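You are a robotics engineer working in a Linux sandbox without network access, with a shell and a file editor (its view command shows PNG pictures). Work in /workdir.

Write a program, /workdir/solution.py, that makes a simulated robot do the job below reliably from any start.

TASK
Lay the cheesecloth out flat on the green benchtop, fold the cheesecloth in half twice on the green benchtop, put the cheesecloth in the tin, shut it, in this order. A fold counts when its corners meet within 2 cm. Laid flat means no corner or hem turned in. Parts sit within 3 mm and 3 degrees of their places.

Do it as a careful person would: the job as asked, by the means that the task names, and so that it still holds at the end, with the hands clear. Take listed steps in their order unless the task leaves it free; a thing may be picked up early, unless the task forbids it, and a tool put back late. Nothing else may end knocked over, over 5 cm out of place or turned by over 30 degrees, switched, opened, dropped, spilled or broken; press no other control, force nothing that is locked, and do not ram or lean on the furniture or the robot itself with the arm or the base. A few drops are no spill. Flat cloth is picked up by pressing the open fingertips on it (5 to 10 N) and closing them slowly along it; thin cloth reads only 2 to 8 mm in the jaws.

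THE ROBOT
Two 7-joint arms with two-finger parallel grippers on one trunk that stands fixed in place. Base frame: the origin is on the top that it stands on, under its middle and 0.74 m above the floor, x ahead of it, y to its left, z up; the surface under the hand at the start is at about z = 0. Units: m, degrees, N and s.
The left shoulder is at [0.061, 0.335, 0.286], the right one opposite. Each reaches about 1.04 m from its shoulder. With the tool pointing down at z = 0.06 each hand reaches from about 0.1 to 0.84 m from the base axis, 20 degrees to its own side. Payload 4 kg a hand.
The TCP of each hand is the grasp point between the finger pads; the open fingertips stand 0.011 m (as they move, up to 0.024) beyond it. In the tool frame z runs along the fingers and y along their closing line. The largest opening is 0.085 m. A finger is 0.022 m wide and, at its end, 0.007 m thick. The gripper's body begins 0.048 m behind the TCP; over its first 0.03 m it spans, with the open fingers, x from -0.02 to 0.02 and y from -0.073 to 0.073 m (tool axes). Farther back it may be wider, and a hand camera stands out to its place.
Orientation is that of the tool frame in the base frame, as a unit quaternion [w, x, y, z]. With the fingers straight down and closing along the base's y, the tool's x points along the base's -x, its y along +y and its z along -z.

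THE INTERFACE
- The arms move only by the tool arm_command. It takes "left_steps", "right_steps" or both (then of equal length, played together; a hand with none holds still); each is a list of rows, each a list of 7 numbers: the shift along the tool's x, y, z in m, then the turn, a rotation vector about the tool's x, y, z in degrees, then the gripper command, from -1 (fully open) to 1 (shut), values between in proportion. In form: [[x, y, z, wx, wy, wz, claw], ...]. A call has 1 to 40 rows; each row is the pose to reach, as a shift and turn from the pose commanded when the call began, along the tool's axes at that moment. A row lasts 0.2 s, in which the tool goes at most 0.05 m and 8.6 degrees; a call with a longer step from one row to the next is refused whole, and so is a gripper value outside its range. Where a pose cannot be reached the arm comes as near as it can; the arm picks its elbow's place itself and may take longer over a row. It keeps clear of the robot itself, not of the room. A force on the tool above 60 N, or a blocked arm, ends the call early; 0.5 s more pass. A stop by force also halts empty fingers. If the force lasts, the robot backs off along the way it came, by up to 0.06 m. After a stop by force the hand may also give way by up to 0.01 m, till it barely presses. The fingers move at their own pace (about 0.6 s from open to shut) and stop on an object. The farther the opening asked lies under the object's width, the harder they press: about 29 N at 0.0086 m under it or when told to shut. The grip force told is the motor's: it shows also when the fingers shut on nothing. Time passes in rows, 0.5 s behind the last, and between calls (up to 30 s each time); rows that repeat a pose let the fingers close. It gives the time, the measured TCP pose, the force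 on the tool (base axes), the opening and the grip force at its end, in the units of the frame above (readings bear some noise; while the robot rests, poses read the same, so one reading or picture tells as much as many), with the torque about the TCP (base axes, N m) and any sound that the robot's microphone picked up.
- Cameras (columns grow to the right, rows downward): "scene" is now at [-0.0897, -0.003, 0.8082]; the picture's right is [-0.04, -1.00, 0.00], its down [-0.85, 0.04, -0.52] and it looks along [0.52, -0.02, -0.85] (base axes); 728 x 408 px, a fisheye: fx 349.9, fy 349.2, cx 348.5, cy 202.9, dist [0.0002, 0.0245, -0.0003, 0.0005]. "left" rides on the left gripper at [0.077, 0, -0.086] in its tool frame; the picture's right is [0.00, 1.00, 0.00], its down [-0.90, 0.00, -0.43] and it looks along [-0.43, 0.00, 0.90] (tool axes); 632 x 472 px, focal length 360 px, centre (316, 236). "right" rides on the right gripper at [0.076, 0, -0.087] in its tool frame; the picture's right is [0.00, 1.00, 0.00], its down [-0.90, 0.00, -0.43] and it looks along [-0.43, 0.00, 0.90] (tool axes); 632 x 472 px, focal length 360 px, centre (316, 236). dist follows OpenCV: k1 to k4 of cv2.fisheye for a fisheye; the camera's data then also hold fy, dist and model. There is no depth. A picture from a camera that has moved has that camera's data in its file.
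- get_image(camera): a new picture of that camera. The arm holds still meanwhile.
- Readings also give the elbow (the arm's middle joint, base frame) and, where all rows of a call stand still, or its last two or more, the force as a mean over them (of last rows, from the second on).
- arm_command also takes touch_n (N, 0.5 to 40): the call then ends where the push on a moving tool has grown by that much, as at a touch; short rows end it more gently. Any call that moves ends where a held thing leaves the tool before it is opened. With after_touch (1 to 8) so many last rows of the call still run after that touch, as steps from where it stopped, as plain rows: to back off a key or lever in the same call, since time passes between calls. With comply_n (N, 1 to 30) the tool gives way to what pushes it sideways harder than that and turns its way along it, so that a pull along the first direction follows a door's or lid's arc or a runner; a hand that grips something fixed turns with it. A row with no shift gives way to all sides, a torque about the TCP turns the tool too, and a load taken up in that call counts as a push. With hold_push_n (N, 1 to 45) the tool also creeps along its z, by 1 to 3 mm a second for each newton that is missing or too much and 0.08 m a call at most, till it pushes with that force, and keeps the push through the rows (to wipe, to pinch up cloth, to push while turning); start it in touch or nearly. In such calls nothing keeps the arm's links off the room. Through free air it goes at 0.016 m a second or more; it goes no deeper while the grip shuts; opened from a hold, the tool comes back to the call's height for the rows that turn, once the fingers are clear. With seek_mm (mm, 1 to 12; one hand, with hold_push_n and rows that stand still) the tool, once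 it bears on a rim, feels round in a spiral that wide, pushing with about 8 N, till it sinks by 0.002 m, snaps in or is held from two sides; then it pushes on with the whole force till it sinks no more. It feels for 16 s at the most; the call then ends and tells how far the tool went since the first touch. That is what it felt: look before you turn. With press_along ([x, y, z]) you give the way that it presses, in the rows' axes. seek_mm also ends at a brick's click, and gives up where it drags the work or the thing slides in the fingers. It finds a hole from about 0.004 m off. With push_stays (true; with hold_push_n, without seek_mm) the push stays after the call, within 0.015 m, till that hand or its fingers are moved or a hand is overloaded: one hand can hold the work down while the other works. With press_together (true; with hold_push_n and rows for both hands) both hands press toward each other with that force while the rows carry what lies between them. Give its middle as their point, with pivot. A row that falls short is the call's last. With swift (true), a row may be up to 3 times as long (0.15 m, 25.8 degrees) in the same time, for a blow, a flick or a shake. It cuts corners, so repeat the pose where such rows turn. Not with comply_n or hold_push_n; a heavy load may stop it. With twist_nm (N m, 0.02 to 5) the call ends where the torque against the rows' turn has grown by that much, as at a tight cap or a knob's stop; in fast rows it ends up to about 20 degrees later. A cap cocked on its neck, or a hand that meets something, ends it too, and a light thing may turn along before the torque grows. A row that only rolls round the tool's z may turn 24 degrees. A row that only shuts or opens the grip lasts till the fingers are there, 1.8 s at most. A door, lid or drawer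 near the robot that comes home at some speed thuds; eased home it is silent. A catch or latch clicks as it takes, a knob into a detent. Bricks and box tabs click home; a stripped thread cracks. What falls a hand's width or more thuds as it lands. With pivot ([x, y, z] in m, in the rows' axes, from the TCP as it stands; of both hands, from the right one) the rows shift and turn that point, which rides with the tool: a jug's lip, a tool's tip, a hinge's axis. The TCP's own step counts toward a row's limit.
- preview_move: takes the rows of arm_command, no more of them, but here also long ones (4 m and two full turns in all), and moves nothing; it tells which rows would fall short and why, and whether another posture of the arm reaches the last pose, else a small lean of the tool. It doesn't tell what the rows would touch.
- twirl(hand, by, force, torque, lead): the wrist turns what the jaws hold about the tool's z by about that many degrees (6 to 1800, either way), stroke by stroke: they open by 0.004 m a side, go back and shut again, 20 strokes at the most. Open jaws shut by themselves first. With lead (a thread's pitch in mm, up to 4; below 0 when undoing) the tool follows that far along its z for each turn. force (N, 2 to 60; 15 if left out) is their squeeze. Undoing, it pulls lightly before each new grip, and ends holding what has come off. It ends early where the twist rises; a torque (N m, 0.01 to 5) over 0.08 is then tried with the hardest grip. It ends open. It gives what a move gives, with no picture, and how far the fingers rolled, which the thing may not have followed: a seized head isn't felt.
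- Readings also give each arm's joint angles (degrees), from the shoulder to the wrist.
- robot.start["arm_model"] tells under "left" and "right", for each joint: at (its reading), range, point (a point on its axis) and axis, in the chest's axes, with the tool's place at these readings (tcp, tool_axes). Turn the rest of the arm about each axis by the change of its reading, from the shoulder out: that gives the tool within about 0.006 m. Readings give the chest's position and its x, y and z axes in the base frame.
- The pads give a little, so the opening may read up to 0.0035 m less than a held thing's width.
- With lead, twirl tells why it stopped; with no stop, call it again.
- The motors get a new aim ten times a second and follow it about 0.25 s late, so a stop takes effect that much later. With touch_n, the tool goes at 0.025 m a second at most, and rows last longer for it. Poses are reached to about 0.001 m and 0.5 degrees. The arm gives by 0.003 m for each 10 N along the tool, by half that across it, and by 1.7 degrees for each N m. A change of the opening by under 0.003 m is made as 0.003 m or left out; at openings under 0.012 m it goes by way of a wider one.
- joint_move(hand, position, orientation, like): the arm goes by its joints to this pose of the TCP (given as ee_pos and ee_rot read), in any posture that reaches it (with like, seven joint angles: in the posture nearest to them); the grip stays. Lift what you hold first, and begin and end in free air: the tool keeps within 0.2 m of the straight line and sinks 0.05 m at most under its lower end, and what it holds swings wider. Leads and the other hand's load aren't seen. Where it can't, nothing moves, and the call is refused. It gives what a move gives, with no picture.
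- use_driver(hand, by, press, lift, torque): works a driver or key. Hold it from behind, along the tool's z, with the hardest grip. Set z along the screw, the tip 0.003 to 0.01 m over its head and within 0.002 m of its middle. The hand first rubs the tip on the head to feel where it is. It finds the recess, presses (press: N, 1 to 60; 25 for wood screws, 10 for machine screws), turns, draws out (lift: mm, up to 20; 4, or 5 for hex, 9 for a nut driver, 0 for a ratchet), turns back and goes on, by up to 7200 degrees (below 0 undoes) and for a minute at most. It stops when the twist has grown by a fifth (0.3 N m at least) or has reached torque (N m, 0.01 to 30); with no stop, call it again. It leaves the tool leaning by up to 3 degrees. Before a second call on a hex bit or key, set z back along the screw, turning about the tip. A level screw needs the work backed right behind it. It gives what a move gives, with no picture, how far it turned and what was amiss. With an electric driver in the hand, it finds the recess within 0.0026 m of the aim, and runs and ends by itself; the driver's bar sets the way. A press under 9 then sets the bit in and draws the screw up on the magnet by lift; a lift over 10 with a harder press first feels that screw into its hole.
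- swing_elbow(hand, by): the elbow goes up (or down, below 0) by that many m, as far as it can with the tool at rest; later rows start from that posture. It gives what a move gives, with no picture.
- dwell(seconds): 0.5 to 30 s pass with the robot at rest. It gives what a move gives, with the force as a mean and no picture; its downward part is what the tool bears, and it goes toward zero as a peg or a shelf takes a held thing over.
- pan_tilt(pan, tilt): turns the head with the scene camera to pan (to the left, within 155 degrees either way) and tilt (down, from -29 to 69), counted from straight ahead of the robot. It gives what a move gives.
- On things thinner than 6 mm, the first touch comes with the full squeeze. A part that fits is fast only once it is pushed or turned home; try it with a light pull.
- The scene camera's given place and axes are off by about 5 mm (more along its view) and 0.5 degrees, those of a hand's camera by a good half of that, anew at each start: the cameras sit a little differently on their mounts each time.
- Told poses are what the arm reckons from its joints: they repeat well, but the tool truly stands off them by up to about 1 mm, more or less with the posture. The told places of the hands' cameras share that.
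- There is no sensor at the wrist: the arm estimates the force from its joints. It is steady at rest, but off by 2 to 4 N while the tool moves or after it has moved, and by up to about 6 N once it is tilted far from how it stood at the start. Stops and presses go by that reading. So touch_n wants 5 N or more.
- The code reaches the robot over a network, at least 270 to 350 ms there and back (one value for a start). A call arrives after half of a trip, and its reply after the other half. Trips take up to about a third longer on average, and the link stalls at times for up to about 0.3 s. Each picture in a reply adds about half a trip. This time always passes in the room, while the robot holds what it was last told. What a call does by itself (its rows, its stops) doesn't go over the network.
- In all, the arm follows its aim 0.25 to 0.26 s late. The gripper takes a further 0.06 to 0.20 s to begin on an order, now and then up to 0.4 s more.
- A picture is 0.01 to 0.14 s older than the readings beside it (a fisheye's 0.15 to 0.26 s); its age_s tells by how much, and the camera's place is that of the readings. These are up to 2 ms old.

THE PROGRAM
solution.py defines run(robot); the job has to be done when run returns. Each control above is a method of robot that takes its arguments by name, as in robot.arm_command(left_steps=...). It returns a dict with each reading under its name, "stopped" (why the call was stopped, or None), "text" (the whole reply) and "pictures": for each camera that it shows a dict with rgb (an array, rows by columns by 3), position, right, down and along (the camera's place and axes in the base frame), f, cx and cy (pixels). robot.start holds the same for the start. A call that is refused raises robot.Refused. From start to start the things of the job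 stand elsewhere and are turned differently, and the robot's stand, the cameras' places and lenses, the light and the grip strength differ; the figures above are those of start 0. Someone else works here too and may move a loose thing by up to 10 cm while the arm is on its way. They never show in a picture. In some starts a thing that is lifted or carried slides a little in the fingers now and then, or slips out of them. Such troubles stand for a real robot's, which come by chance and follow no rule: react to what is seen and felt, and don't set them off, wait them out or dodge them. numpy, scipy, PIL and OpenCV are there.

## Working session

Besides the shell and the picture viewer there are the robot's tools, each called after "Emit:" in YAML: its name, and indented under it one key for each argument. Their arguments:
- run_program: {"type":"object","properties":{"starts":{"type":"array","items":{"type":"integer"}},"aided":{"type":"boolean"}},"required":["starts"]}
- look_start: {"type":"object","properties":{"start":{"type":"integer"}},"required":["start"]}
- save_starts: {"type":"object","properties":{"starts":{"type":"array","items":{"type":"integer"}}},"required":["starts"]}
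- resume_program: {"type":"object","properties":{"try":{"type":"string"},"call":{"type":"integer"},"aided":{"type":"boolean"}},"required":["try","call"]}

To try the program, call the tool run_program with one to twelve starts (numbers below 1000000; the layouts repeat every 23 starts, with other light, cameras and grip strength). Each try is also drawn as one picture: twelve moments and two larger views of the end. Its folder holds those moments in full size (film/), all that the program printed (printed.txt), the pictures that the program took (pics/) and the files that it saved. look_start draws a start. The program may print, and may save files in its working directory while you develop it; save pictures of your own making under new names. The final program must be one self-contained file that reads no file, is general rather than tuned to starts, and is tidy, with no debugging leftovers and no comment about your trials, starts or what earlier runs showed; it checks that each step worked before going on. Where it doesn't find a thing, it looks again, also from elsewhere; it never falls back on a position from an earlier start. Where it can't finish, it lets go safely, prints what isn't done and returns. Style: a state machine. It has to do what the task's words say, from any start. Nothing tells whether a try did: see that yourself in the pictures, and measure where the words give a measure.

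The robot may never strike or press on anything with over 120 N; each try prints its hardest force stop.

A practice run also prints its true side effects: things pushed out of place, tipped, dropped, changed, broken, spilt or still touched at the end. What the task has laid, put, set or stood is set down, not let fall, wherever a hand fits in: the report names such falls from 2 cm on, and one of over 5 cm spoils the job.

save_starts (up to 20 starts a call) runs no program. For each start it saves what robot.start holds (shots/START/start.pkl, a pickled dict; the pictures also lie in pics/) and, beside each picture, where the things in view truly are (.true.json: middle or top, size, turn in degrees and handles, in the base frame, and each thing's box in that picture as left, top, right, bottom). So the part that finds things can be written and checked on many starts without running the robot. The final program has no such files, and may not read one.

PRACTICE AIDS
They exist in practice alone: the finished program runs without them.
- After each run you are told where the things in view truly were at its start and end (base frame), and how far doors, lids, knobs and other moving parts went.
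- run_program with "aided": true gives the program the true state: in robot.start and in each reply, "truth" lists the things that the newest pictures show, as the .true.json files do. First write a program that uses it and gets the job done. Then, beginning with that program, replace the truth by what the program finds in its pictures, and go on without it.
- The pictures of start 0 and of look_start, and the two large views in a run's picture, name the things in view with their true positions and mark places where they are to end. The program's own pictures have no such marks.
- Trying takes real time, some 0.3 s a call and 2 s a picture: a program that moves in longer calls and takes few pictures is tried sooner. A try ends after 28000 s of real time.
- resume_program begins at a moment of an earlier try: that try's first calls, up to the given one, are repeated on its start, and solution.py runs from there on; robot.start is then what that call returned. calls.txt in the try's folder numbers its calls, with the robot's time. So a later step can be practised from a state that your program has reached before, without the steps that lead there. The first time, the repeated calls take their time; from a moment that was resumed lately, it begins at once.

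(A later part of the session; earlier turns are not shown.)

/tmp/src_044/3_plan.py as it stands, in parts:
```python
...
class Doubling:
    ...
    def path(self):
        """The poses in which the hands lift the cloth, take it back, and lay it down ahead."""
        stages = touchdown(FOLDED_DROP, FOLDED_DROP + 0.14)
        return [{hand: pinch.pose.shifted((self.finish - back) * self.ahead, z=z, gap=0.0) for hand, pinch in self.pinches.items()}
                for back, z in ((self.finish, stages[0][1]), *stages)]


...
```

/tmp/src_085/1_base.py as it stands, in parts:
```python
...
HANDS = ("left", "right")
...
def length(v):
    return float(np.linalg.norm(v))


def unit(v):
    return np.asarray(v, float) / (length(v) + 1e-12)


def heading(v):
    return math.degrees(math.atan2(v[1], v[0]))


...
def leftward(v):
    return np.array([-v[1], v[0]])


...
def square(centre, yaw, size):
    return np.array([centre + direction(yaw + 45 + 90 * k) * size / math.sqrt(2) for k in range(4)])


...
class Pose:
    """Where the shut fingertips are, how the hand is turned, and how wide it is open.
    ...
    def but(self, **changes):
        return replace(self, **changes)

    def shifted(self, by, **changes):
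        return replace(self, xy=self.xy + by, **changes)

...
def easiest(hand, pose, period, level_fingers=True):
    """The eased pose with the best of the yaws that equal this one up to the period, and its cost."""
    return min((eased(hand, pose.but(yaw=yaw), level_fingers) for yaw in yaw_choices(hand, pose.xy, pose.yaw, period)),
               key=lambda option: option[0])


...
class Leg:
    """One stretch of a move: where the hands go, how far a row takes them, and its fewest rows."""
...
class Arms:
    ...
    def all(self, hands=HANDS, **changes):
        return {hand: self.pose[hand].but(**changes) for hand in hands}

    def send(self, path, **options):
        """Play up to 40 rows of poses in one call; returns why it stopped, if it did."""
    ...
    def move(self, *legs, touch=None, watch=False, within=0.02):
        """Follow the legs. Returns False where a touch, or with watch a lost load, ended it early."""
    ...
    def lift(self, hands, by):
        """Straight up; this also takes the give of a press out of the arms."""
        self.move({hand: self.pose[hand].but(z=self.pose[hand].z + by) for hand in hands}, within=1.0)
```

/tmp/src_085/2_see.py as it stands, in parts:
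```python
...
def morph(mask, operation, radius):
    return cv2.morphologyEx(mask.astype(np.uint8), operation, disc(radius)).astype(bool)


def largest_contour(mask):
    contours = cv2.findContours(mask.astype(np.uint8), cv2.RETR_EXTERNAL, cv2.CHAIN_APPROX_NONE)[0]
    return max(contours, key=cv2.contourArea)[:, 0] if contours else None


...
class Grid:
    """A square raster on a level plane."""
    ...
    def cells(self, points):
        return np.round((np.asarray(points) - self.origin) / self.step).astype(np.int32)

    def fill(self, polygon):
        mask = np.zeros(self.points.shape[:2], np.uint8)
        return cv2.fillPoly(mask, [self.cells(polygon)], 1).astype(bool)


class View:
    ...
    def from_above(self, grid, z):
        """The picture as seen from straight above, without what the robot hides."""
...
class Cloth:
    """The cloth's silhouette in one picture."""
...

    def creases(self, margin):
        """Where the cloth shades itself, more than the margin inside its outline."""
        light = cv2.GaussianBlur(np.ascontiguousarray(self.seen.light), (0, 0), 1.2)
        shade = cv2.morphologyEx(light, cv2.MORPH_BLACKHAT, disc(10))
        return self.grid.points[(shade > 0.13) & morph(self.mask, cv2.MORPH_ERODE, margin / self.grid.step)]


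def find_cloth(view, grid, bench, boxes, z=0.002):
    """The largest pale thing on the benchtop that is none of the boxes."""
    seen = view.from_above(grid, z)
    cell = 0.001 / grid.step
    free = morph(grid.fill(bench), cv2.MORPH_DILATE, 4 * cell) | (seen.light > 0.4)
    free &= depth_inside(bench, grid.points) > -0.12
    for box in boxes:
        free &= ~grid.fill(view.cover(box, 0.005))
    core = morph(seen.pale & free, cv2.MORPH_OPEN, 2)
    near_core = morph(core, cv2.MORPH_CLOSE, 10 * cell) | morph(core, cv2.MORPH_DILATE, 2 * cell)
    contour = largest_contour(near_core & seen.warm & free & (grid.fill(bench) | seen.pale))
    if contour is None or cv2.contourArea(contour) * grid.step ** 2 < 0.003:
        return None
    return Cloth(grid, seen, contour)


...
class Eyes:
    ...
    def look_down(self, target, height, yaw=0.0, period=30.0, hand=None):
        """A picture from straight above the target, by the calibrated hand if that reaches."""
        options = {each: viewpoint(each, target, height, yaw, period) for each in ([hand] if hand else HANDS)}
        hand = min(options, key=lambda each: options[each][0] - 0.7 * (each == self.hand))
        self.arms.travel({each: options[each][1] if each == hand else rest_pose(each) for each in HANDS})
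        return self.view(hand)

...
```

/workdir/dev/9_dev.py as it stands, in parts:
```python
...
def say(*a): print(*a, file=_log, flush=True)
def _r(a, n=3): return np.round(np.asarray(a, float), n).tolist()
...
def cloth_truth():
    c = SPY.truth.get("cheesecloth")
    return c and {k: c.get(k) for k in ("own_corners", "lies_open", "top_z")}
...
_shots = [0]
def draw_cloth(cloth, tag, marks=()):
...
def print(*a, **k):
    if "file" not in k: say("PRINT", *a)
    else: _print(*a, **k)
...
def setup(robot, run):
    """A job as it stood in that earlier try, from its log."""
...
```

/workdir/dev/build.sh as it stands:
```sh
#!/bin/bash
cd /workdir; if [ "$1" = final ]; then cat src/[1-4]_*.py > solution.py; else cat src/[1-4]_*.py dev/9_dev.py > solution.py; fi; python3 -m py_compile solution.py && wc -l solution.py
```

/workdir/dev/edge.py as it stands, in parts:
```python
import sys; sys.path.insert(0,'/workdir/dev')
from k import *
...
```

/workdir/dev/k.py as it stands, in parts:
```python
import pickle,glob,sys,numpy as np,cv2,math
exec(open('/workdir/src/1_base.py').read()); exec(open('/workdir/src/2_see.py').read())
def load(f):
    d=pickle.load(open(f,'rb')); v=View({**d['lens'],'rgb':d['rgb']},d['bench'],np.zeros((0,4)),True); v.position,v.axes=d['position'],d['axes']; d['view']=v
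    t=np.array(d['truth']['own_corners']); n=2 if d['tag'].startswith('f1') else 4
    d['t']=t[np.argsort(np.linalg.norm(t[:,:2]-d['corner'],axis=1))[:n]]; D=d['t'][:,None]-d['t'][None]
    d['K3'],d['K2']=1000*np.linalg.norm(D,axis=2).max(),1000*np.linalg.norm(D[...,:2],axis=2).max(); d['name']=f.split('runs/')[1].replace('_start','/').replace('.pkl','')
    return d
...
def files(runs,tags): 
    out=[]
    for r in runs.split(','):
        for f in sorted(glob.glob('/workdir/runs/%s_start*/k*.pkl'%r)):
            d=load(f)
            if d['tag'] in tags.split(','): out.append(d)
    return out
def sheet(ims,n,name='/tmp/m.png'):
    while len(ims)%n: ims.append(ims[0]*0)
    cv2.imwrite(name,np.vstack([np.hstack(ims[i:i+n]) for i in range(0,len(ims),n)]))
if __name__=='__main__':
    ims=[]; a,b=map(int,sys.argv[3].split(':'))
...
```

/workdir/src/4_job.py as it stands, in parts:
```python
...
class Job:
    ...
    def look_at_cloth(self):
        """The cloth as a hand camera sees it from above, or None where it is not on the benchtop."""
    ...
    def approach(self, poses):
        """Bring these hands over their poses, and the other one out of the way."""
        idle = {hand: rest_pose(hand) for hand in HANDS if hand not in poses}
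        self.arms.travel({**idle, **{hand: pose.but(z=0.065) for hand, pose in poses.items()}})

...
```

View /tmp/m.png

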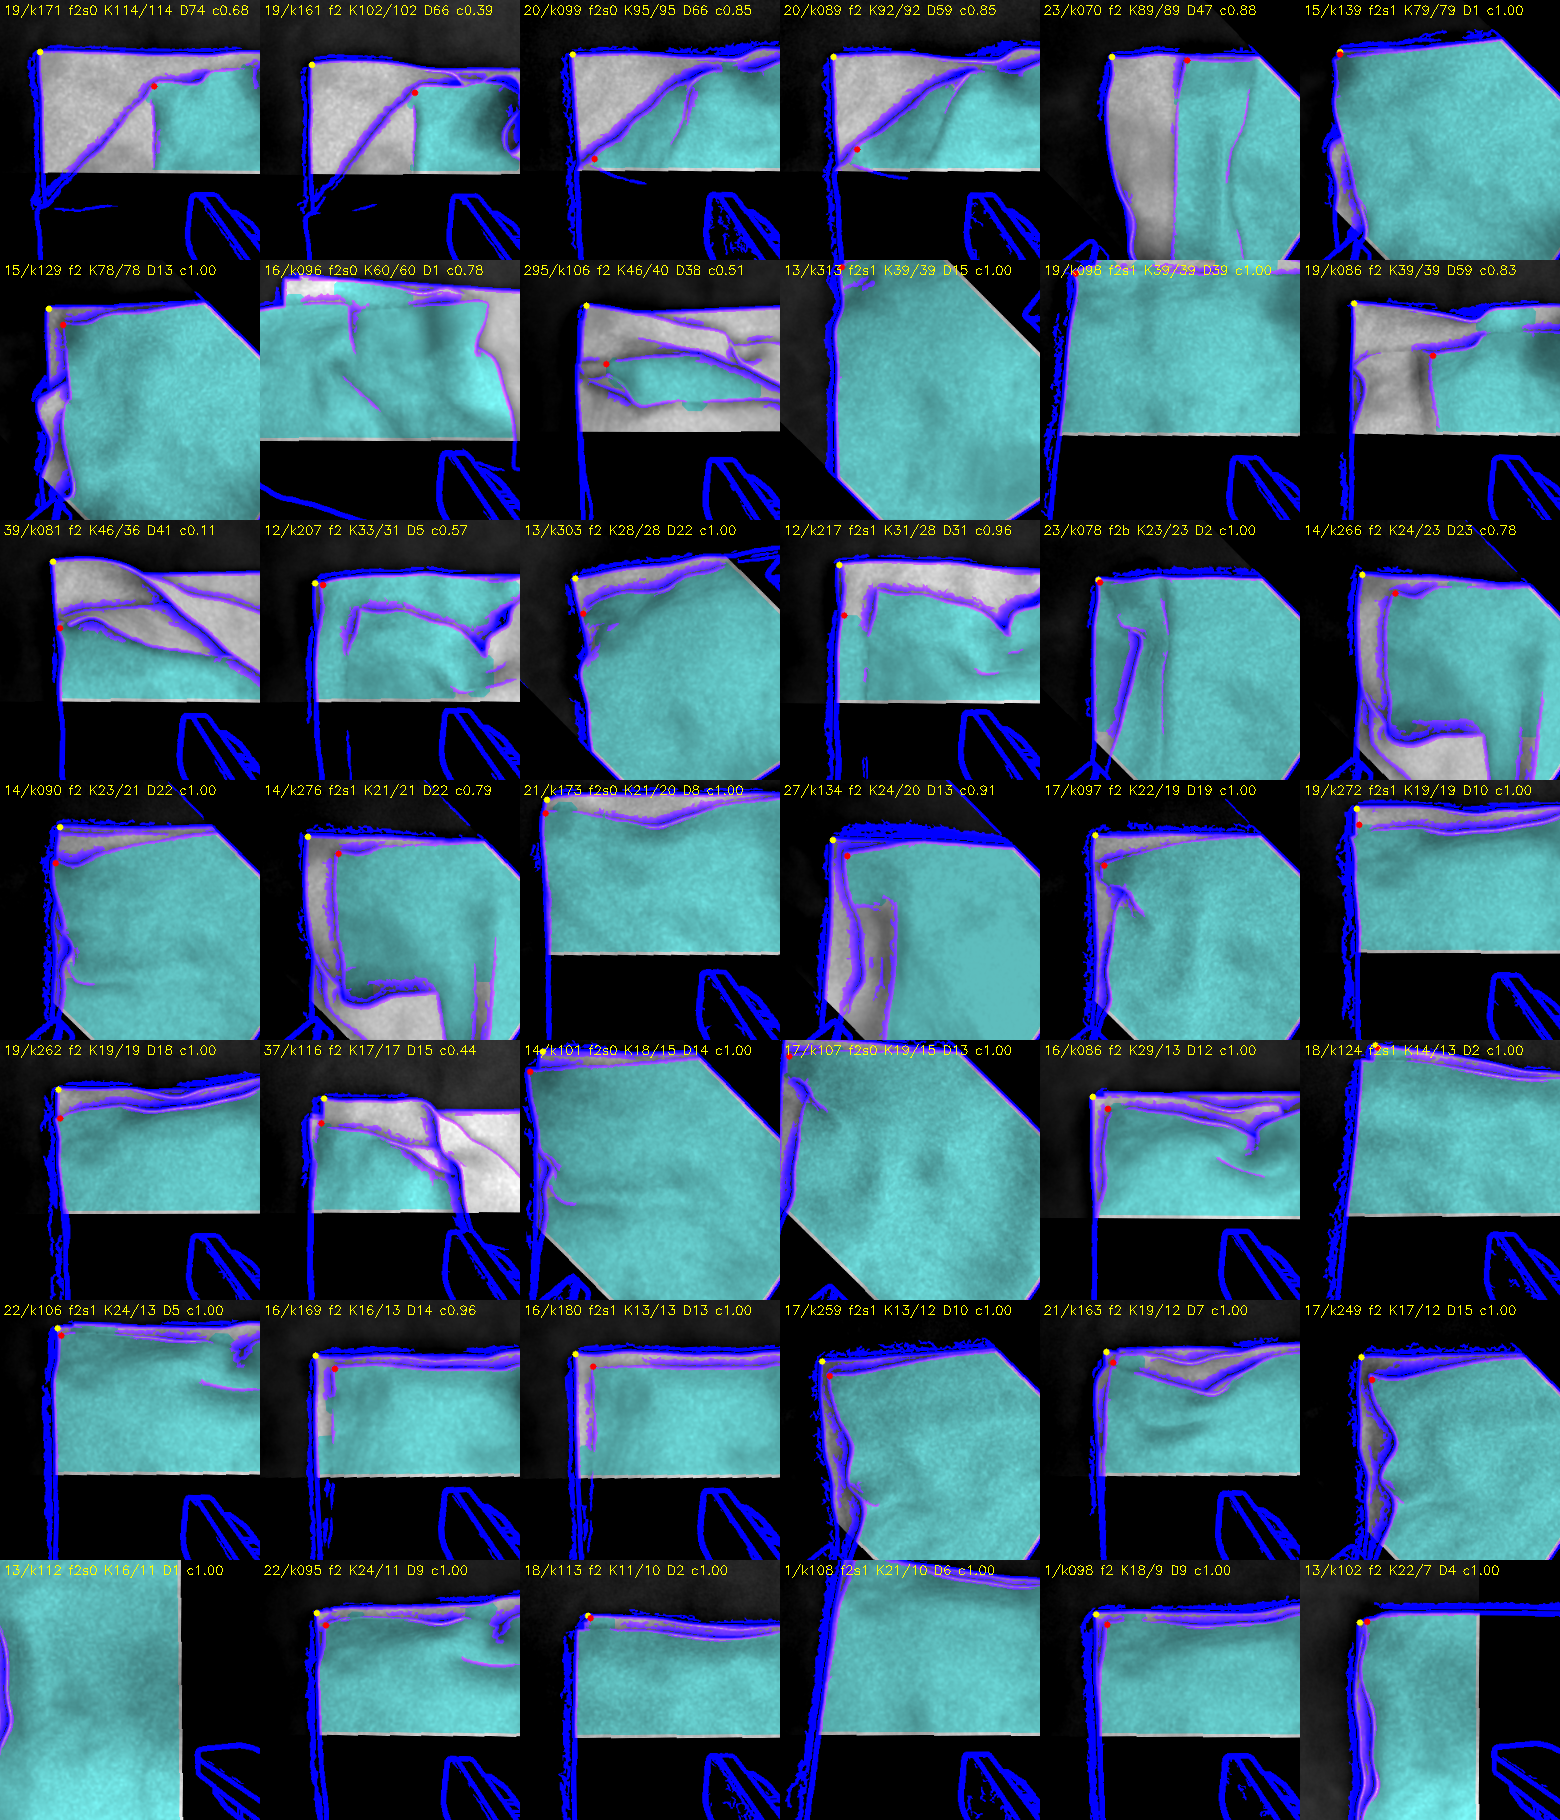

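```bash
cd /workdir; cat > dev/g1.py <<'E'
import glob,re,json,sys,numpy as np
def tr(l): return np.array(json.loads(l[l.index('{"own'):])['own_corners'])
for run in sys.argv[1].split(','):
  for d in sorted(glob.glob('/workdir/runs/%s_start*'%run), key=lambda s:int(s.split('start')[-1])):
    L=open(d+'/log.txt').read().split('\n'); lays=0
    for i,l in enumerate(L):
        if l.startswith('STATE spread'): lays+=1
        if l.startswith('  TRUE') and 'own' in l: last=tr(l)
        if l.startswith('  SHAPE') and 'corners' in l: q=np.array(eval(l[l.index('corners')+8:])); bl=eval(re.search(r'blunt (\[.*?\])',l).group(1)); sd=eval(re.search(r'sides (\[.*?\])',l).group(1)); cr=int(re.search(r'creases (\d+)',l).group(1))
        if l.startswith('STATE fold_once'):
            seg=L[i+1:]; seg=seg[:next((k for k,x in enumerate(seg) if x.startswith('STATE')),len(seg))]
            try: h=tr(next(x for x in seg if x.startswith('  HELD'))); r=tr(next(x for x in seg if x.startswith('  RELEASED')))
            except StopIteration: continue
            op=[x.split()[1:] for x in seg if x.startswith('  OPENING')][0]
            mv=np.linalg.norm(r[:,:2]-last[:,:2],axis=1)>0.2
            if mv.sum()!=2: continue
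            u=(last[~mv].mean(0)-last[mv].mean(0))[:2]; u/=np.linalg.norm(u); out=[]
            for t in np.flatnonzero(~mv):
                m=min(np.flatnonzero(mv),key=lambda m:np.linalg.norm(last[m]-last[t])); v=np.array([-u[1],u[0]]); v*=np.sign(v@(last[t]-last.mean(0))[:2])
                k=np.linalg.norm(q-last[t,:2],axis=1).argmin(); km=np.linalg.norm(q-last[m,:2],axis=1).argmin(); o=q[k]; f=lambda p:'(%3d%4d%3d)'%(1000*(p[:2]-o)@u,1000*(p[:2]-o)@v,1000*p[2])
                out.append('b%2d %s>%s top b%2d z%2d %s K%2d'%(1000*bl[k],f(last[t]),f(r[t]),1000*bl[km],1000*last[m][2],f(r[m]),1000*np.linalg.norm(r[t]-r[m])))
            print('%-8s'%d.split('/')[-1].replace('start','')[1:],'n%2d'%lays,'s%3d'%(1000*min(sd)),'c%4d'%cr,' | '.join(out))
E
python3 dev/g1.py 086,087,088
```

```text
86_0     n 1 s350 c   0 b 1 ( -1   0  1)>(  0  -6  1) top b 2 z 1 (  6  -8 16) K16 | b 5 (  0  -6  1)>( -8  -1  1) top b 5 z 1 (  6  -6 21) K25
86_0     n 5 s353 c   0 b 4 ( -4  -3  7)>( -7  -5  7) top b 5 z 9 ( -4  -5  9) K 3 | b 6 ( -4 -16 20)>(  2 -11 19) top b 8 z23 (  0 -30  8) K22
86_1     n 2 s354 c   0 b 4 ( -4  -2  1)>( -2  -2  1) top b 5 z13 ( -1  -2  2) K 1 | b 1 (  0   0  4)>( -4   0  3) top b 1 z12 (  0   0  5) K 5
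86_1     n 4 s353 c   0 b 4 ( -3  -1  1)>(  5   0  1) top b 2 z16 (  0 -11  3) K12 | b 2 ( -3  -3 11)>(  2   0  6) top b 5 z 2 ( -5  -3 12) K10
86_2     n13 s347 c   0 b 3 ( -1   0  1)>(  1   0  1) top b 8 z 1 (-18 -26 17) K37 | b 5 ( -6   0  1)>(  0   3  1) top b 1 z 1 (  4   2 17) K16
86_3     n 7 s351 c   0 b 5 (  0  -3  1)>(  2  -4  1) top b 4 z 6 ( -1  -1  4) K 5 | b 2 (  0  -2  5)>( -2   0  1) top b 3 z11 ( -2  -3  2) K 3
86_3     n11 s345 c   0 b 4 ( -3  -2  5)>(  4  -4  1) top b 4 z 1 (  0  -4 17) K16 | b 3 ( -5   0 12)>( -2   3  3) top b 4 z12 ( -2   2  5) K 2
86_4     n 2 s349 c   0 b 1 (  2  -2  1)>(  2  -1  1) top b 2 z13 (  0   0  2) K 3 | b 5 ( -1  -5  1)>(  0  -3  1) top b 2 z13 ( -1  -4  5) K 4
86_4     n 5 s348 c   0 b 2 ( -1   1  6)>(  0   0  5) top b 4 z11 ( -4  -1 10) K 6 | b 4 (  1  -3  1)>(  3  -5  1) top b 4 z 7 (  2  -3  4) K 3
86_4     n 8 s348 c   0 b 1 (  0   0  7)>(  0  -1  5) top b 4 z 6 ( -1  -4 13) K 8 | b 4 (-10   0 17)>(  0   1  8) top b 1 z 7 (  5  -5  6) K 9
86_5     n 4 s352 c   0 b 2 ( -3  -4  2)>( -9  -6  2) top b 1 z12 ( -2  -8  2) K 7 | b 3 ( -4  -2  1)>( 10   0  1) top b 1 z 6 ( 13  -5  1) K 6
86_5     n 6 s341 c 119 b 0 ( -3  -3  6)>( -6  -6  2) top b 2 z10 (  8  -5 14) K19 | b 5 ( -7  -3  4)>(  8  -2  2) top b 2 z 1 (  8  -2  8) K 6
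86_6     n 2 s348 c   0 b 4 (  0  -2  1)>(  0   0  1) top b 2 z12 (  0   0  3) K 2 | b 5 ( -1  -6  4)>( -3  -8  1) top b 2 z12 ( -2  -1  7) K 9
86_6     n 5 s350 c   0 b 6 (  0  -6  1)>( -1  -5  1) top b 3 z13 ( -1  -3  5) K 4 | b 1 (  0  -1 10)>( 11  -4 10) top b 1 z12 (  2  -1 11) K 9
86_7     n13 s350 c   0 b 2 ( -3  -2  3)>( -2  -2  1) top b 0 z14 ( -1  -3  3) K 2 | b 9 (-10 -16 19)>( -1 -12 16) top b 0 z12 (  0  -2 22) K10
86_8     n 6 s346 c  13 b 6 ( -3  -5  7)>(  2  -5  1) top b 8 z17 (  0   0  1) K 6 | b 7 ( -4  -2  1)>( -7  -3  1) top b 7 z15 ( -3  -2  2) K 4
86_9     n 2 s353 c   0 b 3 ( -9  -4  9)>(  3   2  5) top b 3 z13 (  8   0  3) K 7 | b 4 ( -4  -3  1)>( -6 -10  1) top b 3 z12 ( -1  -5  2) K 7
86_11    n 2 s346 c   0 b 1 ( -1   0  8)>(  1  -1  2) top b 3 z14 ( -2  -1  3) K 4 | b 1 (  2   0  1)>( -1   0  1) top b 0 z12 ( -1   1  2) K 2
86_11    n 4 s345 c   0 b 5 (  0  -3  1)>(  3  -1  1) top b 2 z 1 ( -5  -8 14) K17 | b 1 ( -2   0 10)>(  1   0  6) top b 3 z 1 ( -8   0 20) K16
86_11    n 8 s348 c   0 b 3 (  0  -2  1)>(  7  -4  1) top b 8 z13 ( -1   1  4) K11 | b 5 (  0  -2  1)>(  0  -3  1) top b 5 z 1 (  0  -2 14) K13
87_1     n 2 s354 c   0 b 4 ( -3  -4  1)>(  0  -7  1) top b 2 z13 ( -1  -2  2) K 4 | b 2 ( -1   0  1)>( -1   0  1) top b 3 z12 (  1   0  2) K 3
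87_12    n 7 s340 c 443 b 2 ( -3   0  1)>(  5  -1  1) top b 0 z16 ( 19  -2  7) K15 | b 5 ( -3  -5  7)>(-13  -5  8) top b 1 z15 ( 11  -2  3) K25
87_13    n 2 s353 c   0 b 4 ( -3  -2  1)>(  8   3  1) top b 2 z 1 ( -6 -15 14) K27 | b 4 ( -3   0  1)>( -5  -6  1) top b 4 z10 (  0   0  3) K 8
87_13    n 6 s339 c 612 b 4 ( -3  -3  7)>( 17  -8  8) top b 9 z 7 (-13 -22 19) K35 | b 4 ( -1  -4  1)>( -7   0  1) top b 3 z12 ( -1  -1 11) K11
87_14    n 2 s347 c   0 b 2 (  0  -2  5)>(  3  -1  3) top b 2 z13 (  0   0  4) K 4 | b 1 (  3   0  1)>(  5   1  1) top b 0 z12 (  7  -1  2) K 3
87_14    n 6 s347 c   0 b 5 ( -6  -3  8)>(  8  -5  5) top b 3 z 1 ( -9 -16 14) K22 | b 6 ( -5  -4 11)>( -8  -3  9) top b 2 z13 ( -2   2 12) K 9
87_15    n 3 s345 c   0 b 1 (  4  -1  7)>(  8   0  5) top b 0 z14 (  0   2  6) K 9 | b 2 (  1   0  1)>( -3   0  1) top b 3 z11 ( -1  -1  2) K 2
87_16    n 2 s347 c   0 b 4 ( -1  -3  3)>(  5  -6  2) top b 2 z13 (  0  -1  2) K 7 | b 0 ( -1   0  1)>( -4   1  1) top b 1 z12 (  0   1  2) K 5
87_16    n 3 s344 c   0 b 1 (  0  -2  8)>(  1   0  5) top b 1 z 1 ( 10  -5 18) K16 | b 2 ( -1   1  1)>( -6   0  1) top b 1 z13 (  3  -1  1) K10
87_17    n 2 s353 c   0 b 4 ( -5  -2  1)>(  1  -3  1) top b 2 z12 (  0  -1  2) K 2 | b 3 ( -3  -4  1)>( -3  -4  1) top b 3 z12 (  2  -2  1) K 6
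87_17    n 5 s342 c   0 b 4 (  0   0  9)>( 21  -1  9) top b 4 z 1 ( 15  -9 20) K14 | b11 ( -6 -12  4)>( -8 -13  5) top b 5 z 1 ( -1 -10 19) K15
87_18    n 3 s351 c   0 b 4 ( -4  -2  3)>(  4  -2  3) top b 0 z10 (  1  -2  5) K 3 | b 2 ( -2   0  1)>( -4   0  1) top b 2 z12 (  0  -1  4) K 4
87_18    n 7 s352 c  15 b 6 (-11   0  9)>( 16  -3  4) top b 4 z17 ( 29 -26  1) K26 | b12 (-12 -13  9)>(-21 -15  3) top b 5 z 1 (  1   0 15) K29
87_19    n 2 s343 c   0 b 3 ( -2  -1  1)>(  7  -5  1) top b 3 z12 (  0  -7  4) K 7 | b 5 ( -1 -11 13)>(  3  -6  9) top b 2 z 6 (  1   2 11) K 9
87_19    n 3 s349 c   0 b 4 ( -2  -3  1)>( -2  -3  1) top b 2 z10 ( -5   0 11) K10 | b 1 (  0   0  4)>(  0   1  3) top b 3 z11 (  4  -6  5) K 9
87_19    n 5 s352 c   0 b 4 ( -5  -4  6)>(  3  -6  1) top b 3 z12 (  2  -7  3) K 2 | b 9 ( -3 -11 10)>( -3  -9  7) top b 2 z 6 ( -2   0  8) K 9
87_20    n 2 s348 c   0 b 2 ( -1  -3  8)>(  2  -3  1) top b 1 z15 (  0  -2  4) K 4 | b 4 (  3  -3  1)>(  0  -3  1) top b 1 z12 (  0   2  5) K 7
87_21    n 2 s351 c   0 b 3 (  0  -2  1)>(  2  -1  1) top b 2 z12 (  5  -6  1) K 5 | b 2 (  0   0  1)>(  0  -3  1) top b 5 z 7 ( -2   0  8) K 7
87_21    n 3 s350 c   0 b 4 ( -2  -1  1)>(  4  -2  1) top b 8 z 1 (-17 -15 19) K31 | b 4 ( -4  -4  9)>( -9  -3  1) top b 4 z 2 (  0  -4  8) K11
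87_22    n 2 s351 c   0 b 5 ( -2  -3  1)>( 15  -2  1) top b 1 z12 ( 11  -2  3) K 4 | b 2 ( -1  -2  1)>( -2   0  1) top b 1 z12 ( -2   0  3) K 2
88_23    n 1 s349 c   0 b 1 (  3   0  1)>( 12   0  1) top b 3 z 1 (  9  -5 12) K12 | b 5 ( -1  -6  1)>( -6  -7  1) top b 6 z 1 ( -2  -1  4) K 7
88_24    n 1 s346 c   0 b 1 (  0   1  1)>(  1   1  1) top b 6 z 4 ( 13 -12  1) K19 | b 5 (  1  -5  1)>(  6  -6  1) top b 4 z 1 ( 15  -7  1) K 9
88_24    n 3 s349 c   0 b 2 (  0   0  2)>( 21   1  2) top b 2 z 9 (  4  -1  4) K16 | b 2 (  0  -1  1)>(  5  -3  1) top b 1 z10 ( -8  -5  9) K16
88_27    n 3 s350 c   0 b 4 ( -3  -9 14)>( -2  -5  5) top b 2 z12 ( -2  -6  7) K 2 | b 3 (  0  -1  1)>(  1  -2  1) top b 0 z 3 (  0   1  7) K 6
88_29    n 2 s353 c   0 b11 ( -3 -18  1)>(  0 -21  1) top b 5 z 4 (-10 -11 17) K22 | b 8 (-12 -12 20)>( -5  -3  2) top b 1 z 1 (  0   0  7) K 8
88_34    n 2 s341 c   0 b 6 ( -7  -1  1)>(  1   1  1) top b 8 z17 (  7  -2  2) K 8 | b 1 (  0  -2  1)>(-10  -4  1) top b 1 z16 ( -2  -1  1) K 8
88_34    n 3 s338 c   0 b 2 ( -2   0  1)>( -3   0  1) top b 4 z15 (  0   0  2) K 5 | b 1 (  0  -2  1)>( -2  -5  1) top b 2 z14 ( -1  -4  3) K 2
88_36    n 2 s356 c   0 b 4 (  0  -2  1)>( 10   0  1) top b 3 z 1 (-16 -10 10) K30 | b 4 (  1  -2  1)>( -3  -4  1) top b 4 z12 (  0  -4  2) K 4
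88_37    n 3 s355 c   0 b 0 ( -7  -2 19)>( -1  -1 10) top b 2 z 4 ( -4  -1 11) K 3 | b 1 (  0  -2  6)>( -5   0  1) top b 3 z13 ( -3  -3  5) K 5
88_39    n 2 s348 c   0 b 1 (  0  -2  4)>(  3  -2  1) top b 1 z12 (  0   2  2) K 6 | b 2 (  0  -5  1)>( -4  -3  1) top b 1 z12 ( -1  -2  4) K 4
88_43    n 4 s350 c   0 b 1 ( -7   1  9)>(  8  -2  1) top b 1 z11 (  9  -1  6) K 5 | b 3 ( -8  -4 13)>(-11   1  4) top b 3 z 8 ( -3   0  5) K 7
88_44    n 2 s348 c   0 b 4 ( -4   0  1)>(  2  -1  1) top b 3 z12 (  2  -2  6) K 5 | b 2 ( -1  -1  1)>( -5  -2  1) top b 1 z 6 ( -2   0  5) K 5
88_45    n 2 s349 c   0 b 3 ( -6  -1  4)>( -6   0  1) top b 2 z13 ( -2  -4  6) K 8 | b 2 (  2  -4  1)>(  2  -4  1) top b 1 z12 ( -1   0  2) K 6
88_295   n 3 s357 c   0 b10 (-10 -15 19)>( -3  -5  7) top b 0 z12 ( -1  -3  9) K 3 | b 2 ( -3  -3  3)>( -1  -4  3) top b 6 z 2 ( -6 -11 15) K14
```

```bash
cd /workdir; for s in 27 37 39 295; do grep -B9 "fell short" runs/088_start$s/log.txt | cut -c1-260 | head -11; echo; done
```

```text
  TRUE {"own_corners": [[0.223, 0.192, 0.001], [0.227, 0.172, 0.003], [0.229, 0.174, 0.003], [0.232, 0.186, 0.022]], "lies_open": 0.27, "top_z": 0.022}
    #132 t=352.2 rows=8   ('l', [0.263, 0.228, 0.152], [-2.0, -2.0, 1.0], 0.0852, [14, 9, 3]) ('r', [0.404, -0.491, 0.244], [-1.0, -0.0, 0.0], 0.0852, [-48, 16, -29])
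    #133 t=353.6 rows=2   ('l', [0.264, 0.228, 0.11], [-1.0, -1.0, 1.0], 0.0852, [13, 15, 1]) ('r', [0.405, -0.491, 0.244], [0.0, -0.0, 0.0], 0.0852, [-48, 16, -29])
    #134 get_image {'camera': 'left'}
  CLOSE 134 f2 {"own_corners": [[0.223, 0.192, 0.001], [0.227, 0.172, 0.003], [0.229, 0.174, 0.003], [0.232, 0.186, 0.022]], "lies_open": 0.27, "top_z": 0.022}
  NOTE brush
    #135 t=356.5 rows=7   ('l', [0.283, 0.092, 0.154], [0.0, -3.0, 1.0], 0.0, [42, 15, -5]) ('r', [0.405, -0.491, 0.244], [0.0, 0.0, 1.0], 0.0852, [-48, 16, -29])
    #136 t=357.9 rows=2   ('l', [0.284, 0.094, 0.089], [1.0, -1.0, 2.0], 0.0, [42, 24, -5]) ('r', [0.404, -0.491, 0.244], [-0.0, -1.0, -0.0], 0.0852, [-48, 16, -29])
    #137 t=361.4 rows=15   ('l', [0.249, 0.188, 0.033], [-0.0, -0.0, 1.0], 0.0, [35, 29, -2]) left hand out of reach, approached as far as the arm can: row 13 (row 13: joint 4 at its end (1 is at the shoulder); short by 0.006 m and 0.0 degrees)
PRINT inspect: the left hand fell short of its pose

  TRUE {"own_corners": [[0.216, -0.203, 0.007], [0.214, -0.186, 0.006], [0.209, -0.193, 0.001], [0.208, -0.19, 0.004]], "lies_open": 0.27, "top_z": 0.037}
    #114 t=290.2 rows=6   ('l', [0.212, -0.147, 0.153], [-1.0, 0.0, 1.0], 0.0848, [65, 28, -7]) ('r', [0.404, -0.491, 0.244], [0.0, 1.0, -1.0], 0.0848, [-7, 14, 23])
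    #115 t=291.4 rows=2   ('l', [0.214, -0.147, 0.11], [0.0, 0.0, 1.0], 0.0848, [64, 32, -7]) ('r', [0.404, -0.49, 0.244], [0.0, 2.0, -2.0], 0.0848, [-7, 14, 23])
    #116 get_image {'camera': 'left'}
  CLOSE 116 f2 {"own_corners": [[0.216, -0.203, 0.007], [0.214, -0.186, 0.006], [0.209, -0.193, 0.001], [0.208, -0.19, 0.004]], "lies_open": 0.27, "top_z": 0.037}
  NOTE brush
    #117 t=297.8 rows=21   ('l', [0.406, 0.49, 0.244], [2.0, -1.0, -1.0], 0.0848, [-2, 14, 29]) ('r', [0.271, -0.109, 0.153], [2.0, 0.0, 1.0], 0.0, [49, 13, 3])
    #118 t=299.1 rows=2   ('l', [0.405, 0.49, 0.244], [1.0, -0.0, -1.0], 0.0848, [-1, 14, 29]) ('r', [0.271, -0.108, 0.089], [-1.0, 0.0, -1.0], 0.0, [48, 22, 2])
    #119 t=306.1 rows=15   ('r', [0.242, -0.197, 0.034], [1.0, 1.0, -1.0], 0.0, [-12, 69, -86]) right hand out of reach, approached as far as the arm can: row 13 (row 13: joint 4 at its end (1 is at the shoulder); short by 0.014 m and 0.0 degrees)
PRINT inspect: the right hand fell short of its pose

  TRUE {"own_corners": [[0.216, -0.212, 0.001], [0.22, -0.189, 0.04], [0.209, -0.224, 0.011], [0.221, -0.215, 0.002]], "lies_open": 0.25, "top_z": 0.04}
    #79 t=214.9 rows=6   ('l', [0.213, -0.154, 0.154], [1.0, 3.0, 1.0], 0.0851, [57, 30, -18]) ('r', [0.405, -0.491, 0.244], [-0.0, 1.0, -1.0], 0.0851, [-24, 14, 2])
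    #80 t=216.2 rows=2   ('l', [0.214, -0.155, 0.11], [1.0, 2.0, 1.0], 0.0851, [58, 34, -16]) ('r', [0.404, -0.491, 0.244], [-0.0, 2.0, -0.0], 0.0851, [-23, 14, 2])
    #81 get_image {'camera': 'left'}
  CLOSE 81 f2 {"own_corners": [[0.216, -0.212, 0.001], [0.22, -0.189, 0.04], [0.209, -0.224, 0.011], [0.221, -0.215, 0.002]], "lies_open": 0.25, "top_z": 0.04}
  NOTE brush
    #82 t=222.8 rows=22   ('l', [0.406, 0.49, 0.243], [1.0, 3.0, 1.0], 0.0851, [-12, 14, 16]) ('r', [0.275, -0.116, 0.154], [1.0, -0.0, 1.0], 0.0, [33, 13, -14])
    #83 t=224.0 rows=2   ('l', [0.404, 0.491, 0.245], [1.0, 4.0, 1.0], 0.0851, [-12, 13, 16]) ('r', [0.275, -0.116, 0.089], [-0.0, 1.0, 0.0], 0.0, [34, 22, -13])
    #84 t=227.1 rows=15   ('r', [0.248, -0.189, 0.034], [-0.0, 1.0, 0.0], 0.0, [31, 29, -8]) right hand out of reach, approached as far as the arm can: row 11 (row 11: joint 4 at its end (1 is at the shoulder); short by 0.006 m and 0.0 degrees)
PRINT inspect: the right hand fell short of its pose

  TRUE {"own_corners": [[0.213, -0.204, 0.01], [0.224, -0.165, 0.033], [0.209, -0.195, 0.002], [0.212, -0.189, 0.012]], "lies_open": 0.25, "top_z": 0.033}
    #104 t=286.1 rows=6   ('l', [0.208, -0.14, 0.153], [2.0, -0.0, 0.0], 0.0851, [69, 27, -2]) ('r', [0.405, -0.491, 0.244], [-0.0, 0.0, 0.0], 0.0851, [-47, 16, -27])
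    #105 t=287.3 rows=2   ('l', [0.209, -0.139, 0.111], [-0.0, 0.0, -0.0], 0.0851, [68, 31, -3]) ('r', [0.404, -0.49, 0.244], [-1.0, 0.0, 0.0], 0.0851, [-46, 16, -27])
    #106 get_image {'camera': 'left'}
  CLOSE 106 f2 {"own_corners": [[0.213, -0.204, 0.01], [0.224, -0.165, 0.033], [0.209, -0.195, 0.002], [0.212, -0.189, 0.012]], "lies_open": 0.25, "top_z": 0.033}
  NOTE brush
    #107 t=292.9 rows=21   ('l', [0.406, 0.49, 0.243], [1.0, -1.0, 0.0], 0.0851, [4, 15, 37]) ('r', [0.264, -0.101, 0.153], [-0.0, 0.0, 1.0], 0.0, [19, 17, -36])
    #108 t=294.2 rows=2   ('l', [0.405, 0.49, 0.245], [1.0, -0.0, -0.0], 0.0851, [4, 15, 37]) ('r', [0.267, -0.1, 0.09], [-1.0, -1.0, 0.0], 0.0, [24, 26, -30])
    #109 t=297.7 rows=15   ('r', [0.24, -0.181, 0.033], [-2.0, 1.0, 1.0], 0.0, [23, 31, -22]) right hand out of reach, approached as far as the arm can: row 12 (row 12: joint 4 at its end (1 is at the shoulder); short by 0.011 m and 0.0 degrees)
PRINT inspect: the right hand fell short of its pose
```

```bash
cd /workdir; cp -r src /tmp/src_092; python3 - <<'E'
p='/workdir/src/2_see.py'; s=open(p).read()
old=s[s.index('    def creases(self, margin):'):s.index('def find_cloth(view')]
new=old.rstrip('\n')+'''

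    def edges(self):
        """Where a close picture shows the edge of a layer: lines that stand out from the grain."""
        seen, cell = self.seen, 0.001 / self.grid.step
        light = cv2.GaussianBlur(seen.light + 0.5 * seen.not_red - 0.3 * seen.not_blue, (0, 0), 0.5 * cell)
        valid = morph(seen.valid, cv2.MORPH_ERODE, 2 * cell)
        slope = np.hypot(*np.gradient(light)) * valid
        slope /= np.median(slope[self.mask & valid])
        count, labels = cv2.connectedComponents(np.uint8(slope > 2.8))
        strong = np.bincount(labels[slope > 4.5], minlength=count) > 2 * cell ** 2
        return strong[labels] | (valid & ~self.mask)

    def top_corner(self, outward):
        """The silhouette's tip in that direction, and the top layer's: from there a wedge runs inward over no edge."""
        stamp = Grid((0.0, 0.0), 0.1, self.grid.step)
        wedge = stamp.fill([left * leftward(outward) - back * outward
                            for back, left in ((0.002, 0.0), (0.04, 0.02), (0.095, 0.02), (0.095, -0.02), (0.04, -0.02))])
        crossed = cv2.filter2D(np.float32(self.edges()), -1, np.float32(wedge), borderType=cv2.BORDER_CONSTANT)
        clear = self.grid.points[self.mask & (crossed * self.grid.step ** 2 < 3e-6)]
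        tip = max(self.outline, key=lambda point: point @ outward)
        if len(clear) == 0:
            return tip, self.centre
        return tip, clear[(np.linalg.norm(clear - tip, axis=1) - 2 * clear @ outward).argmin()]


'''
open(p,'w').write(s.replace(old,new))
E
cat > dev/top.py <<'E'
import sys; sys.path.insert(0,'/workdir/dev')
from k import *
if __name__=='__main__':
    ims=[]; a,b=map(int,sys.argv[3].split(':')); out=[]
    for d in sorted(files(sys.argv[1],sys.argv[2]),key=lambda d:-d['K2'])[a:b]:
        v=d['view']; grid=Grid(d['corner']+0.06*d['inward'],0.13,0.0005); z=0.009 if d['tag'][:2]=='f2' else 0.005 if d['tag'][:2]=='f1' else 0.012
        if d['tag'][0]=='f':
            cloth=find_cloth(v,grid,square(d['corner'],0,1.0),[],z)
        else:
            seen=v.from_above(grid,z); w=cv2.GaussianBlur(seen.not_blue-1.2*seen.not_red,(0,0),3); near=(np.linalg.norm(grid.points-d['corner'],axis=-1)<0.06)&seen.valid&~seen.green
            lo,hi=np.percentile(w[near],(15,90)); cloth=Cloth(grid,seen,largest_contour(morph((w>(lo+hi)/2)&seen.valid,cv2.MORPH_OPEN,6)))
        tip,own=cloth.top_corner(-d['inward']); lines=cloth.edges()
        out.append('%s:%d/%d>%d'%(d['name'][4:],d['K3'],d['K2'],1000*length(tip-own)))
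        im=cv2.cvtColor(np.uint8(np.clip((np.exp(cloth.seen.light-np.median(cloth.seen.light[cloth.mask]))-0.4)*300,0,255)*cloth.seen.valid),cv2.COLOR_GRAY2BGR); im[lines,0]=160; im[lines,1]//=2
        for p,c in((tip,(0,255,255)),(own,(0,0,255))): cv2.circle(im,tuple(map(int,grid.cells(p))),4,c,-1)
        c=grid.cells(d['corner']); M=cv2.getRotationMatrix2D(tuple(map(float,c)),heading(d['inward'])-45,0.8); M[:,2]+=np.array([60,60])-c; im=cv2.warpAffine(im,M,(240,240))
        cv2.putText(im,'%s %s K%d/%d D%d'%(d['name'][4:],d['tag'],d['K3'],d['K2'],1000*length(tip-own)),(3,14),0,.42,(0,255,255),1); ims.append(im)
    print(*out); sheet(ims,6)
E
python3 dev/top.py 087,088 f2,f2s0,f2s1,f2b 0:48; python3 dev/top.py 087,088 f1,f1s 0:60; python3 dev/top.py 087,088 t0,t1,ts0,ts1 0:30
```

```text
19/k171:114/114>67 19/k161:102/102>59 20/k099:95/95>59 20/k089:92/92>54 23/k070:89/89>78 15/k139:79/79>0 15/k129:78/78>10 16/k096:60/60>0 295/k106:46/40>51 13/k313:39/39>13 19/k098:39/39>31 19/k086:39/39>57 39/k081:46/36>39 12/k207:33/31>37 13/k303:28/28>22 12/k217:31/28>35 23/k078:23/23>35 14/k266:24/23>20 14/k090:23/21>21 14/k276:21/21>24 21/k173:21/20>2 27/k134:24/20>28 17/k097:22/19>21 19/k272:19/19>10 19/k262:19/19>15 37/k116:17/17>15 14/k101:18/15>13 17/k107:19/15>15 16/k086:29/13>9 18/k124:14/13>2 22/k106:24/13>1 16/k169:16/13>11 16/k180:13/13>8 17/k259:13/12>8 21/k163:19/12>8 17/k249:17/12>15 13/k112:16/11>0 22/k095:24/11>5 18/k113:11/10>3 1/k108:21/10>4 1/k098:18/9>6 13/k102:22/7>2
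18/k261:34/34>0 13/k278:35/33>31 18/k251:29/26>0 18/k264:26/26>5 21/k135:31/26>17 12/k178:26/26>0 12/k168:25/25>1 13/k077:27/24>13 12/k192:24/24>0 18/k276:23/23>0 13/k288:23/23>23 14/k240:22/20>9 12/k181:15/14>1 16/k154:13/12>0 13/k087:20/12>4 17/k221:10/10>0 16/k140:10/10>0 16/k143:16/10>0 17/k224:14/10>5 15/k114:9/9>8 19/k146:9/9>8 14/k237:9/9>0 19/k067:9/9>0 19/k244:9/9>0 21/k148:11/9>0 13/k073:8/8>0 17/k211:15/7>3 19/k071:7/7>6 16/k070:7/7>5 14/k250:11/6>10 17/k079:6/6>0 20/k070:7/6>0 21/k081:5/5>1 13/k274:11/5>1 16/k067:5/5>0 19/k143:10/4>0 1/k083:4/4>0 14/k074:4/4>2 22/k080:4/4>3 18/k095:4/3>1 21/k078:7/3>0 21/k145:16/3>0 14/k071:3/3>0 18/k098:3/3>2 20/k073:4/3>2 1/k080:3/2>0 15/k111:2/2>0 17/k082:2/2>1 17/k234:6/2>0 19/k247:2/1>0 22/k077:2/0>1
23/k093:223/222>31 20/k126:214/214>5 20/k116:198/198>7 21/k199:129/129>90 21/k189:126/126>9 15/k165:114/114>0 15/k155:112/112>0 14/k128:49/37>26 18/k150:34/34>5 19/k298:34/34>13 22/k132:32/29>36 19/k288:29/28>13 18/k140:28/28>5 22/k122:37/26>5 13/k140:25/25>0 14/k138:22/21>3 39/k105:23/19>6 13/k129:20/19>1 17/k275:23/16>4 17/k132:22/16>0 16/k207:17/15>11 17/k285:26/15>1 37/k141:16/15>4 17/k122:34/14>7 1/k135:25/12>28 1/k125:25/8>0 16/k197:14/7>5
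```

View /tmp/m.png

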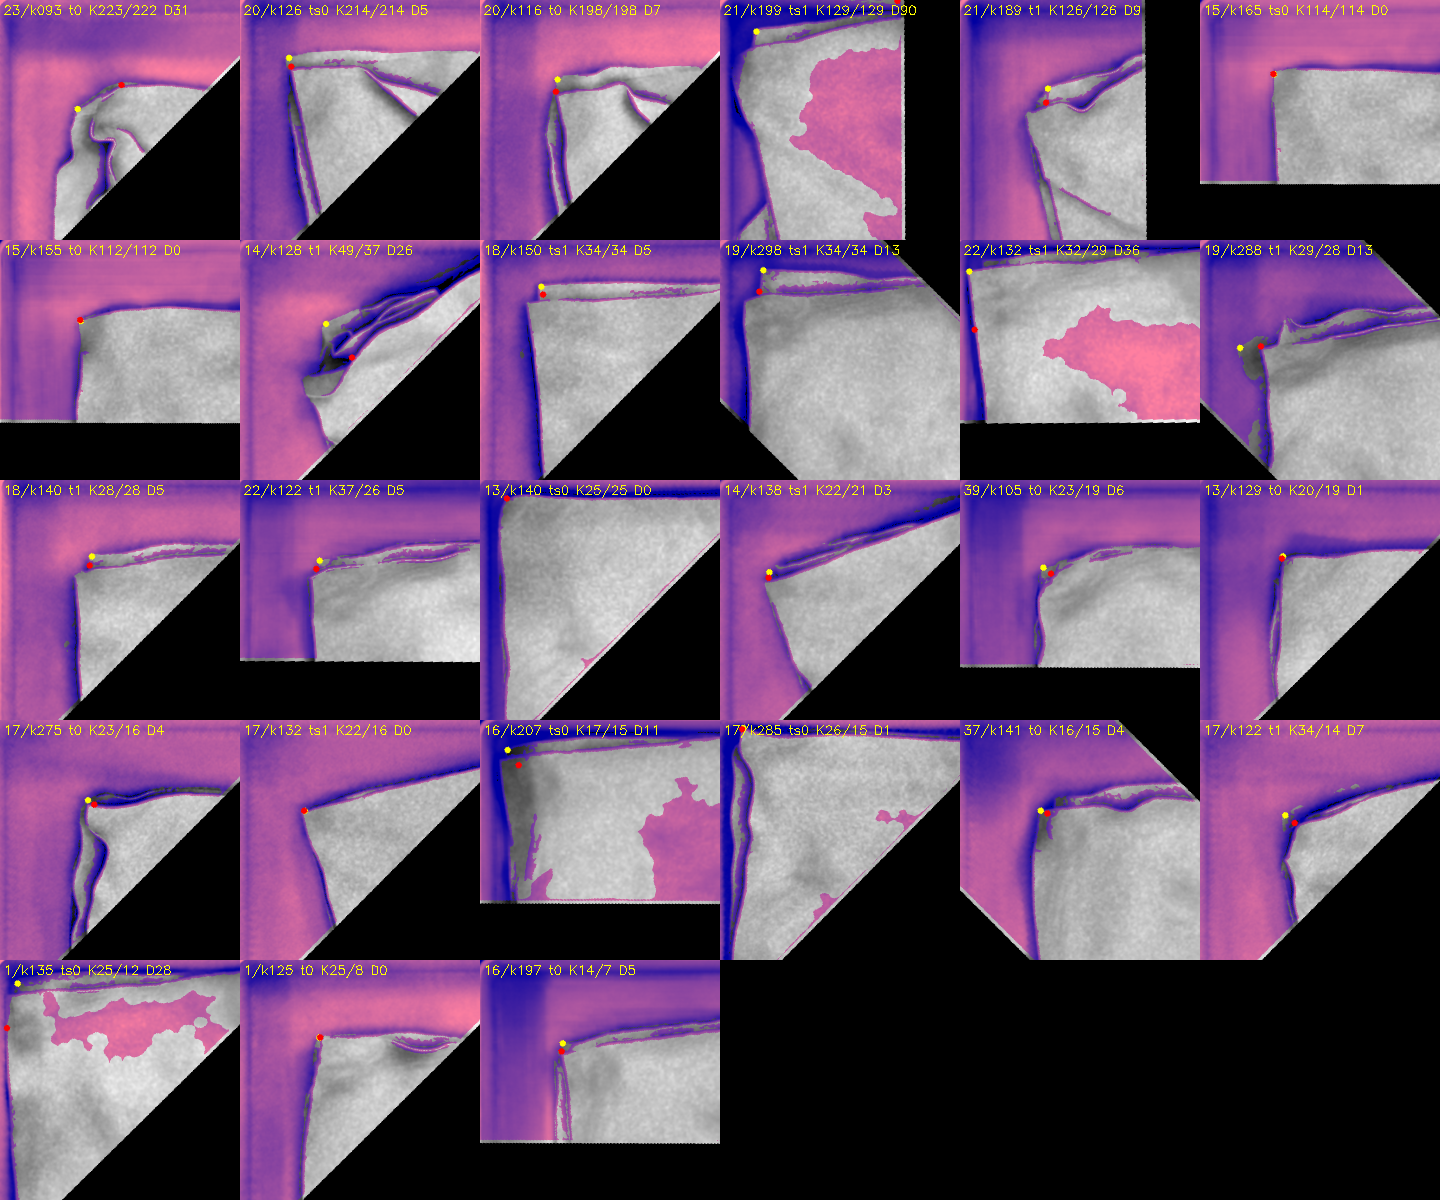

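```bash
cd /workdir; cat > dev/variant.py <<'E'
def _K():
    c = np.array(cloth_truth()["own_corners"]); D = c[:, None] - c[None]; return "K%d/%d" % (1000 * np.linalg.norm(D, axis=2).max(), 1000 * np.linalg.norm(D[..., :2], axis=2).max()), c.tolist()
def corner_of(job, corner, outward):
    view = job.eyes.look_down(corner - 0.008 * outward, 0.21, heading(outward) + 90, 180.0)
    cloth = find_cloth(view, Grid(corner - 0.06 * outward, 0.14, 0.0005), job.eyes.bench, [job.eyes.tin, job.eyes.lid], 0.009)
    tip, top = cloth.top_corner(outward); _shots[0] += 1; draw_cloth(cloth, "close")
    say("  NOTE corner", _r(tip), _r(top), "D%d" % (1000 * length(tip - top)), *_K()); return tip, top
def drag(job, start, by, push):
    arms = job.arms
    options = [(cost, hand, pose) for hand in HANDS for cost, pose in [easiest(hand, Pose(start, 0.0, heading(by) + 90, 0.014), 180)]]
    cost, hand, pose = min(options, key=lambda o: o[0]); say("  NOTE drag", hand, cost, _r(by), push)
    job.approach({hand: pose}); arms.move(Leg({hand: pose.but(z=0.011)}, 0.015))
    arms.send([arms.all([hand])] * 5, hold_push_n=push)
    arms.send([{hand: arms.pose[hand].shifted(by * k)} for k in np.linspace(0, 1, 1 + math.ceil(length(by) / 0.005))[1:]], hold_push_n=push)
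    arms.lift([hand], 0.05)
def resumed(robot, run):
    d = pickle.load(open(sorted(f for f in __import__("glob").glob("/workdir/runs/%s/c*.pkl" % run) if len(pickle.load(open(f, "rb"))["folds"]) == 2)[0], "rb"))
    job = setup(robot, run); job.folds = d["folds"]; job.expected = d["outline"].mean(axis=0), heading(job.folds[1]); return job
def experiment(robot):
    job = resumed(robot, "087_start19"); outward = unit(sum(job.folds))
    job.cloth = job.look_at_cloth(); tip = max(job.cloth.outline, key=lambda p: p @ outward)
    for k in range(4):
        tip, top = corner_of(job, tip, outward)
        if k < 3 and length(tip - top) > 0.008:
            by = tip - top
            if k == 0:
                c = np.array(cloth_truth()["own_corners"])[:, :2]; top = max(c, key=lambda p: length(p - tip)); by = tip - top
            drag(job, top - 0.035 * outward, by, 6)
    job.look_at_cloth()
E
dev/build.sh
```

```text
1972 solution.py
```

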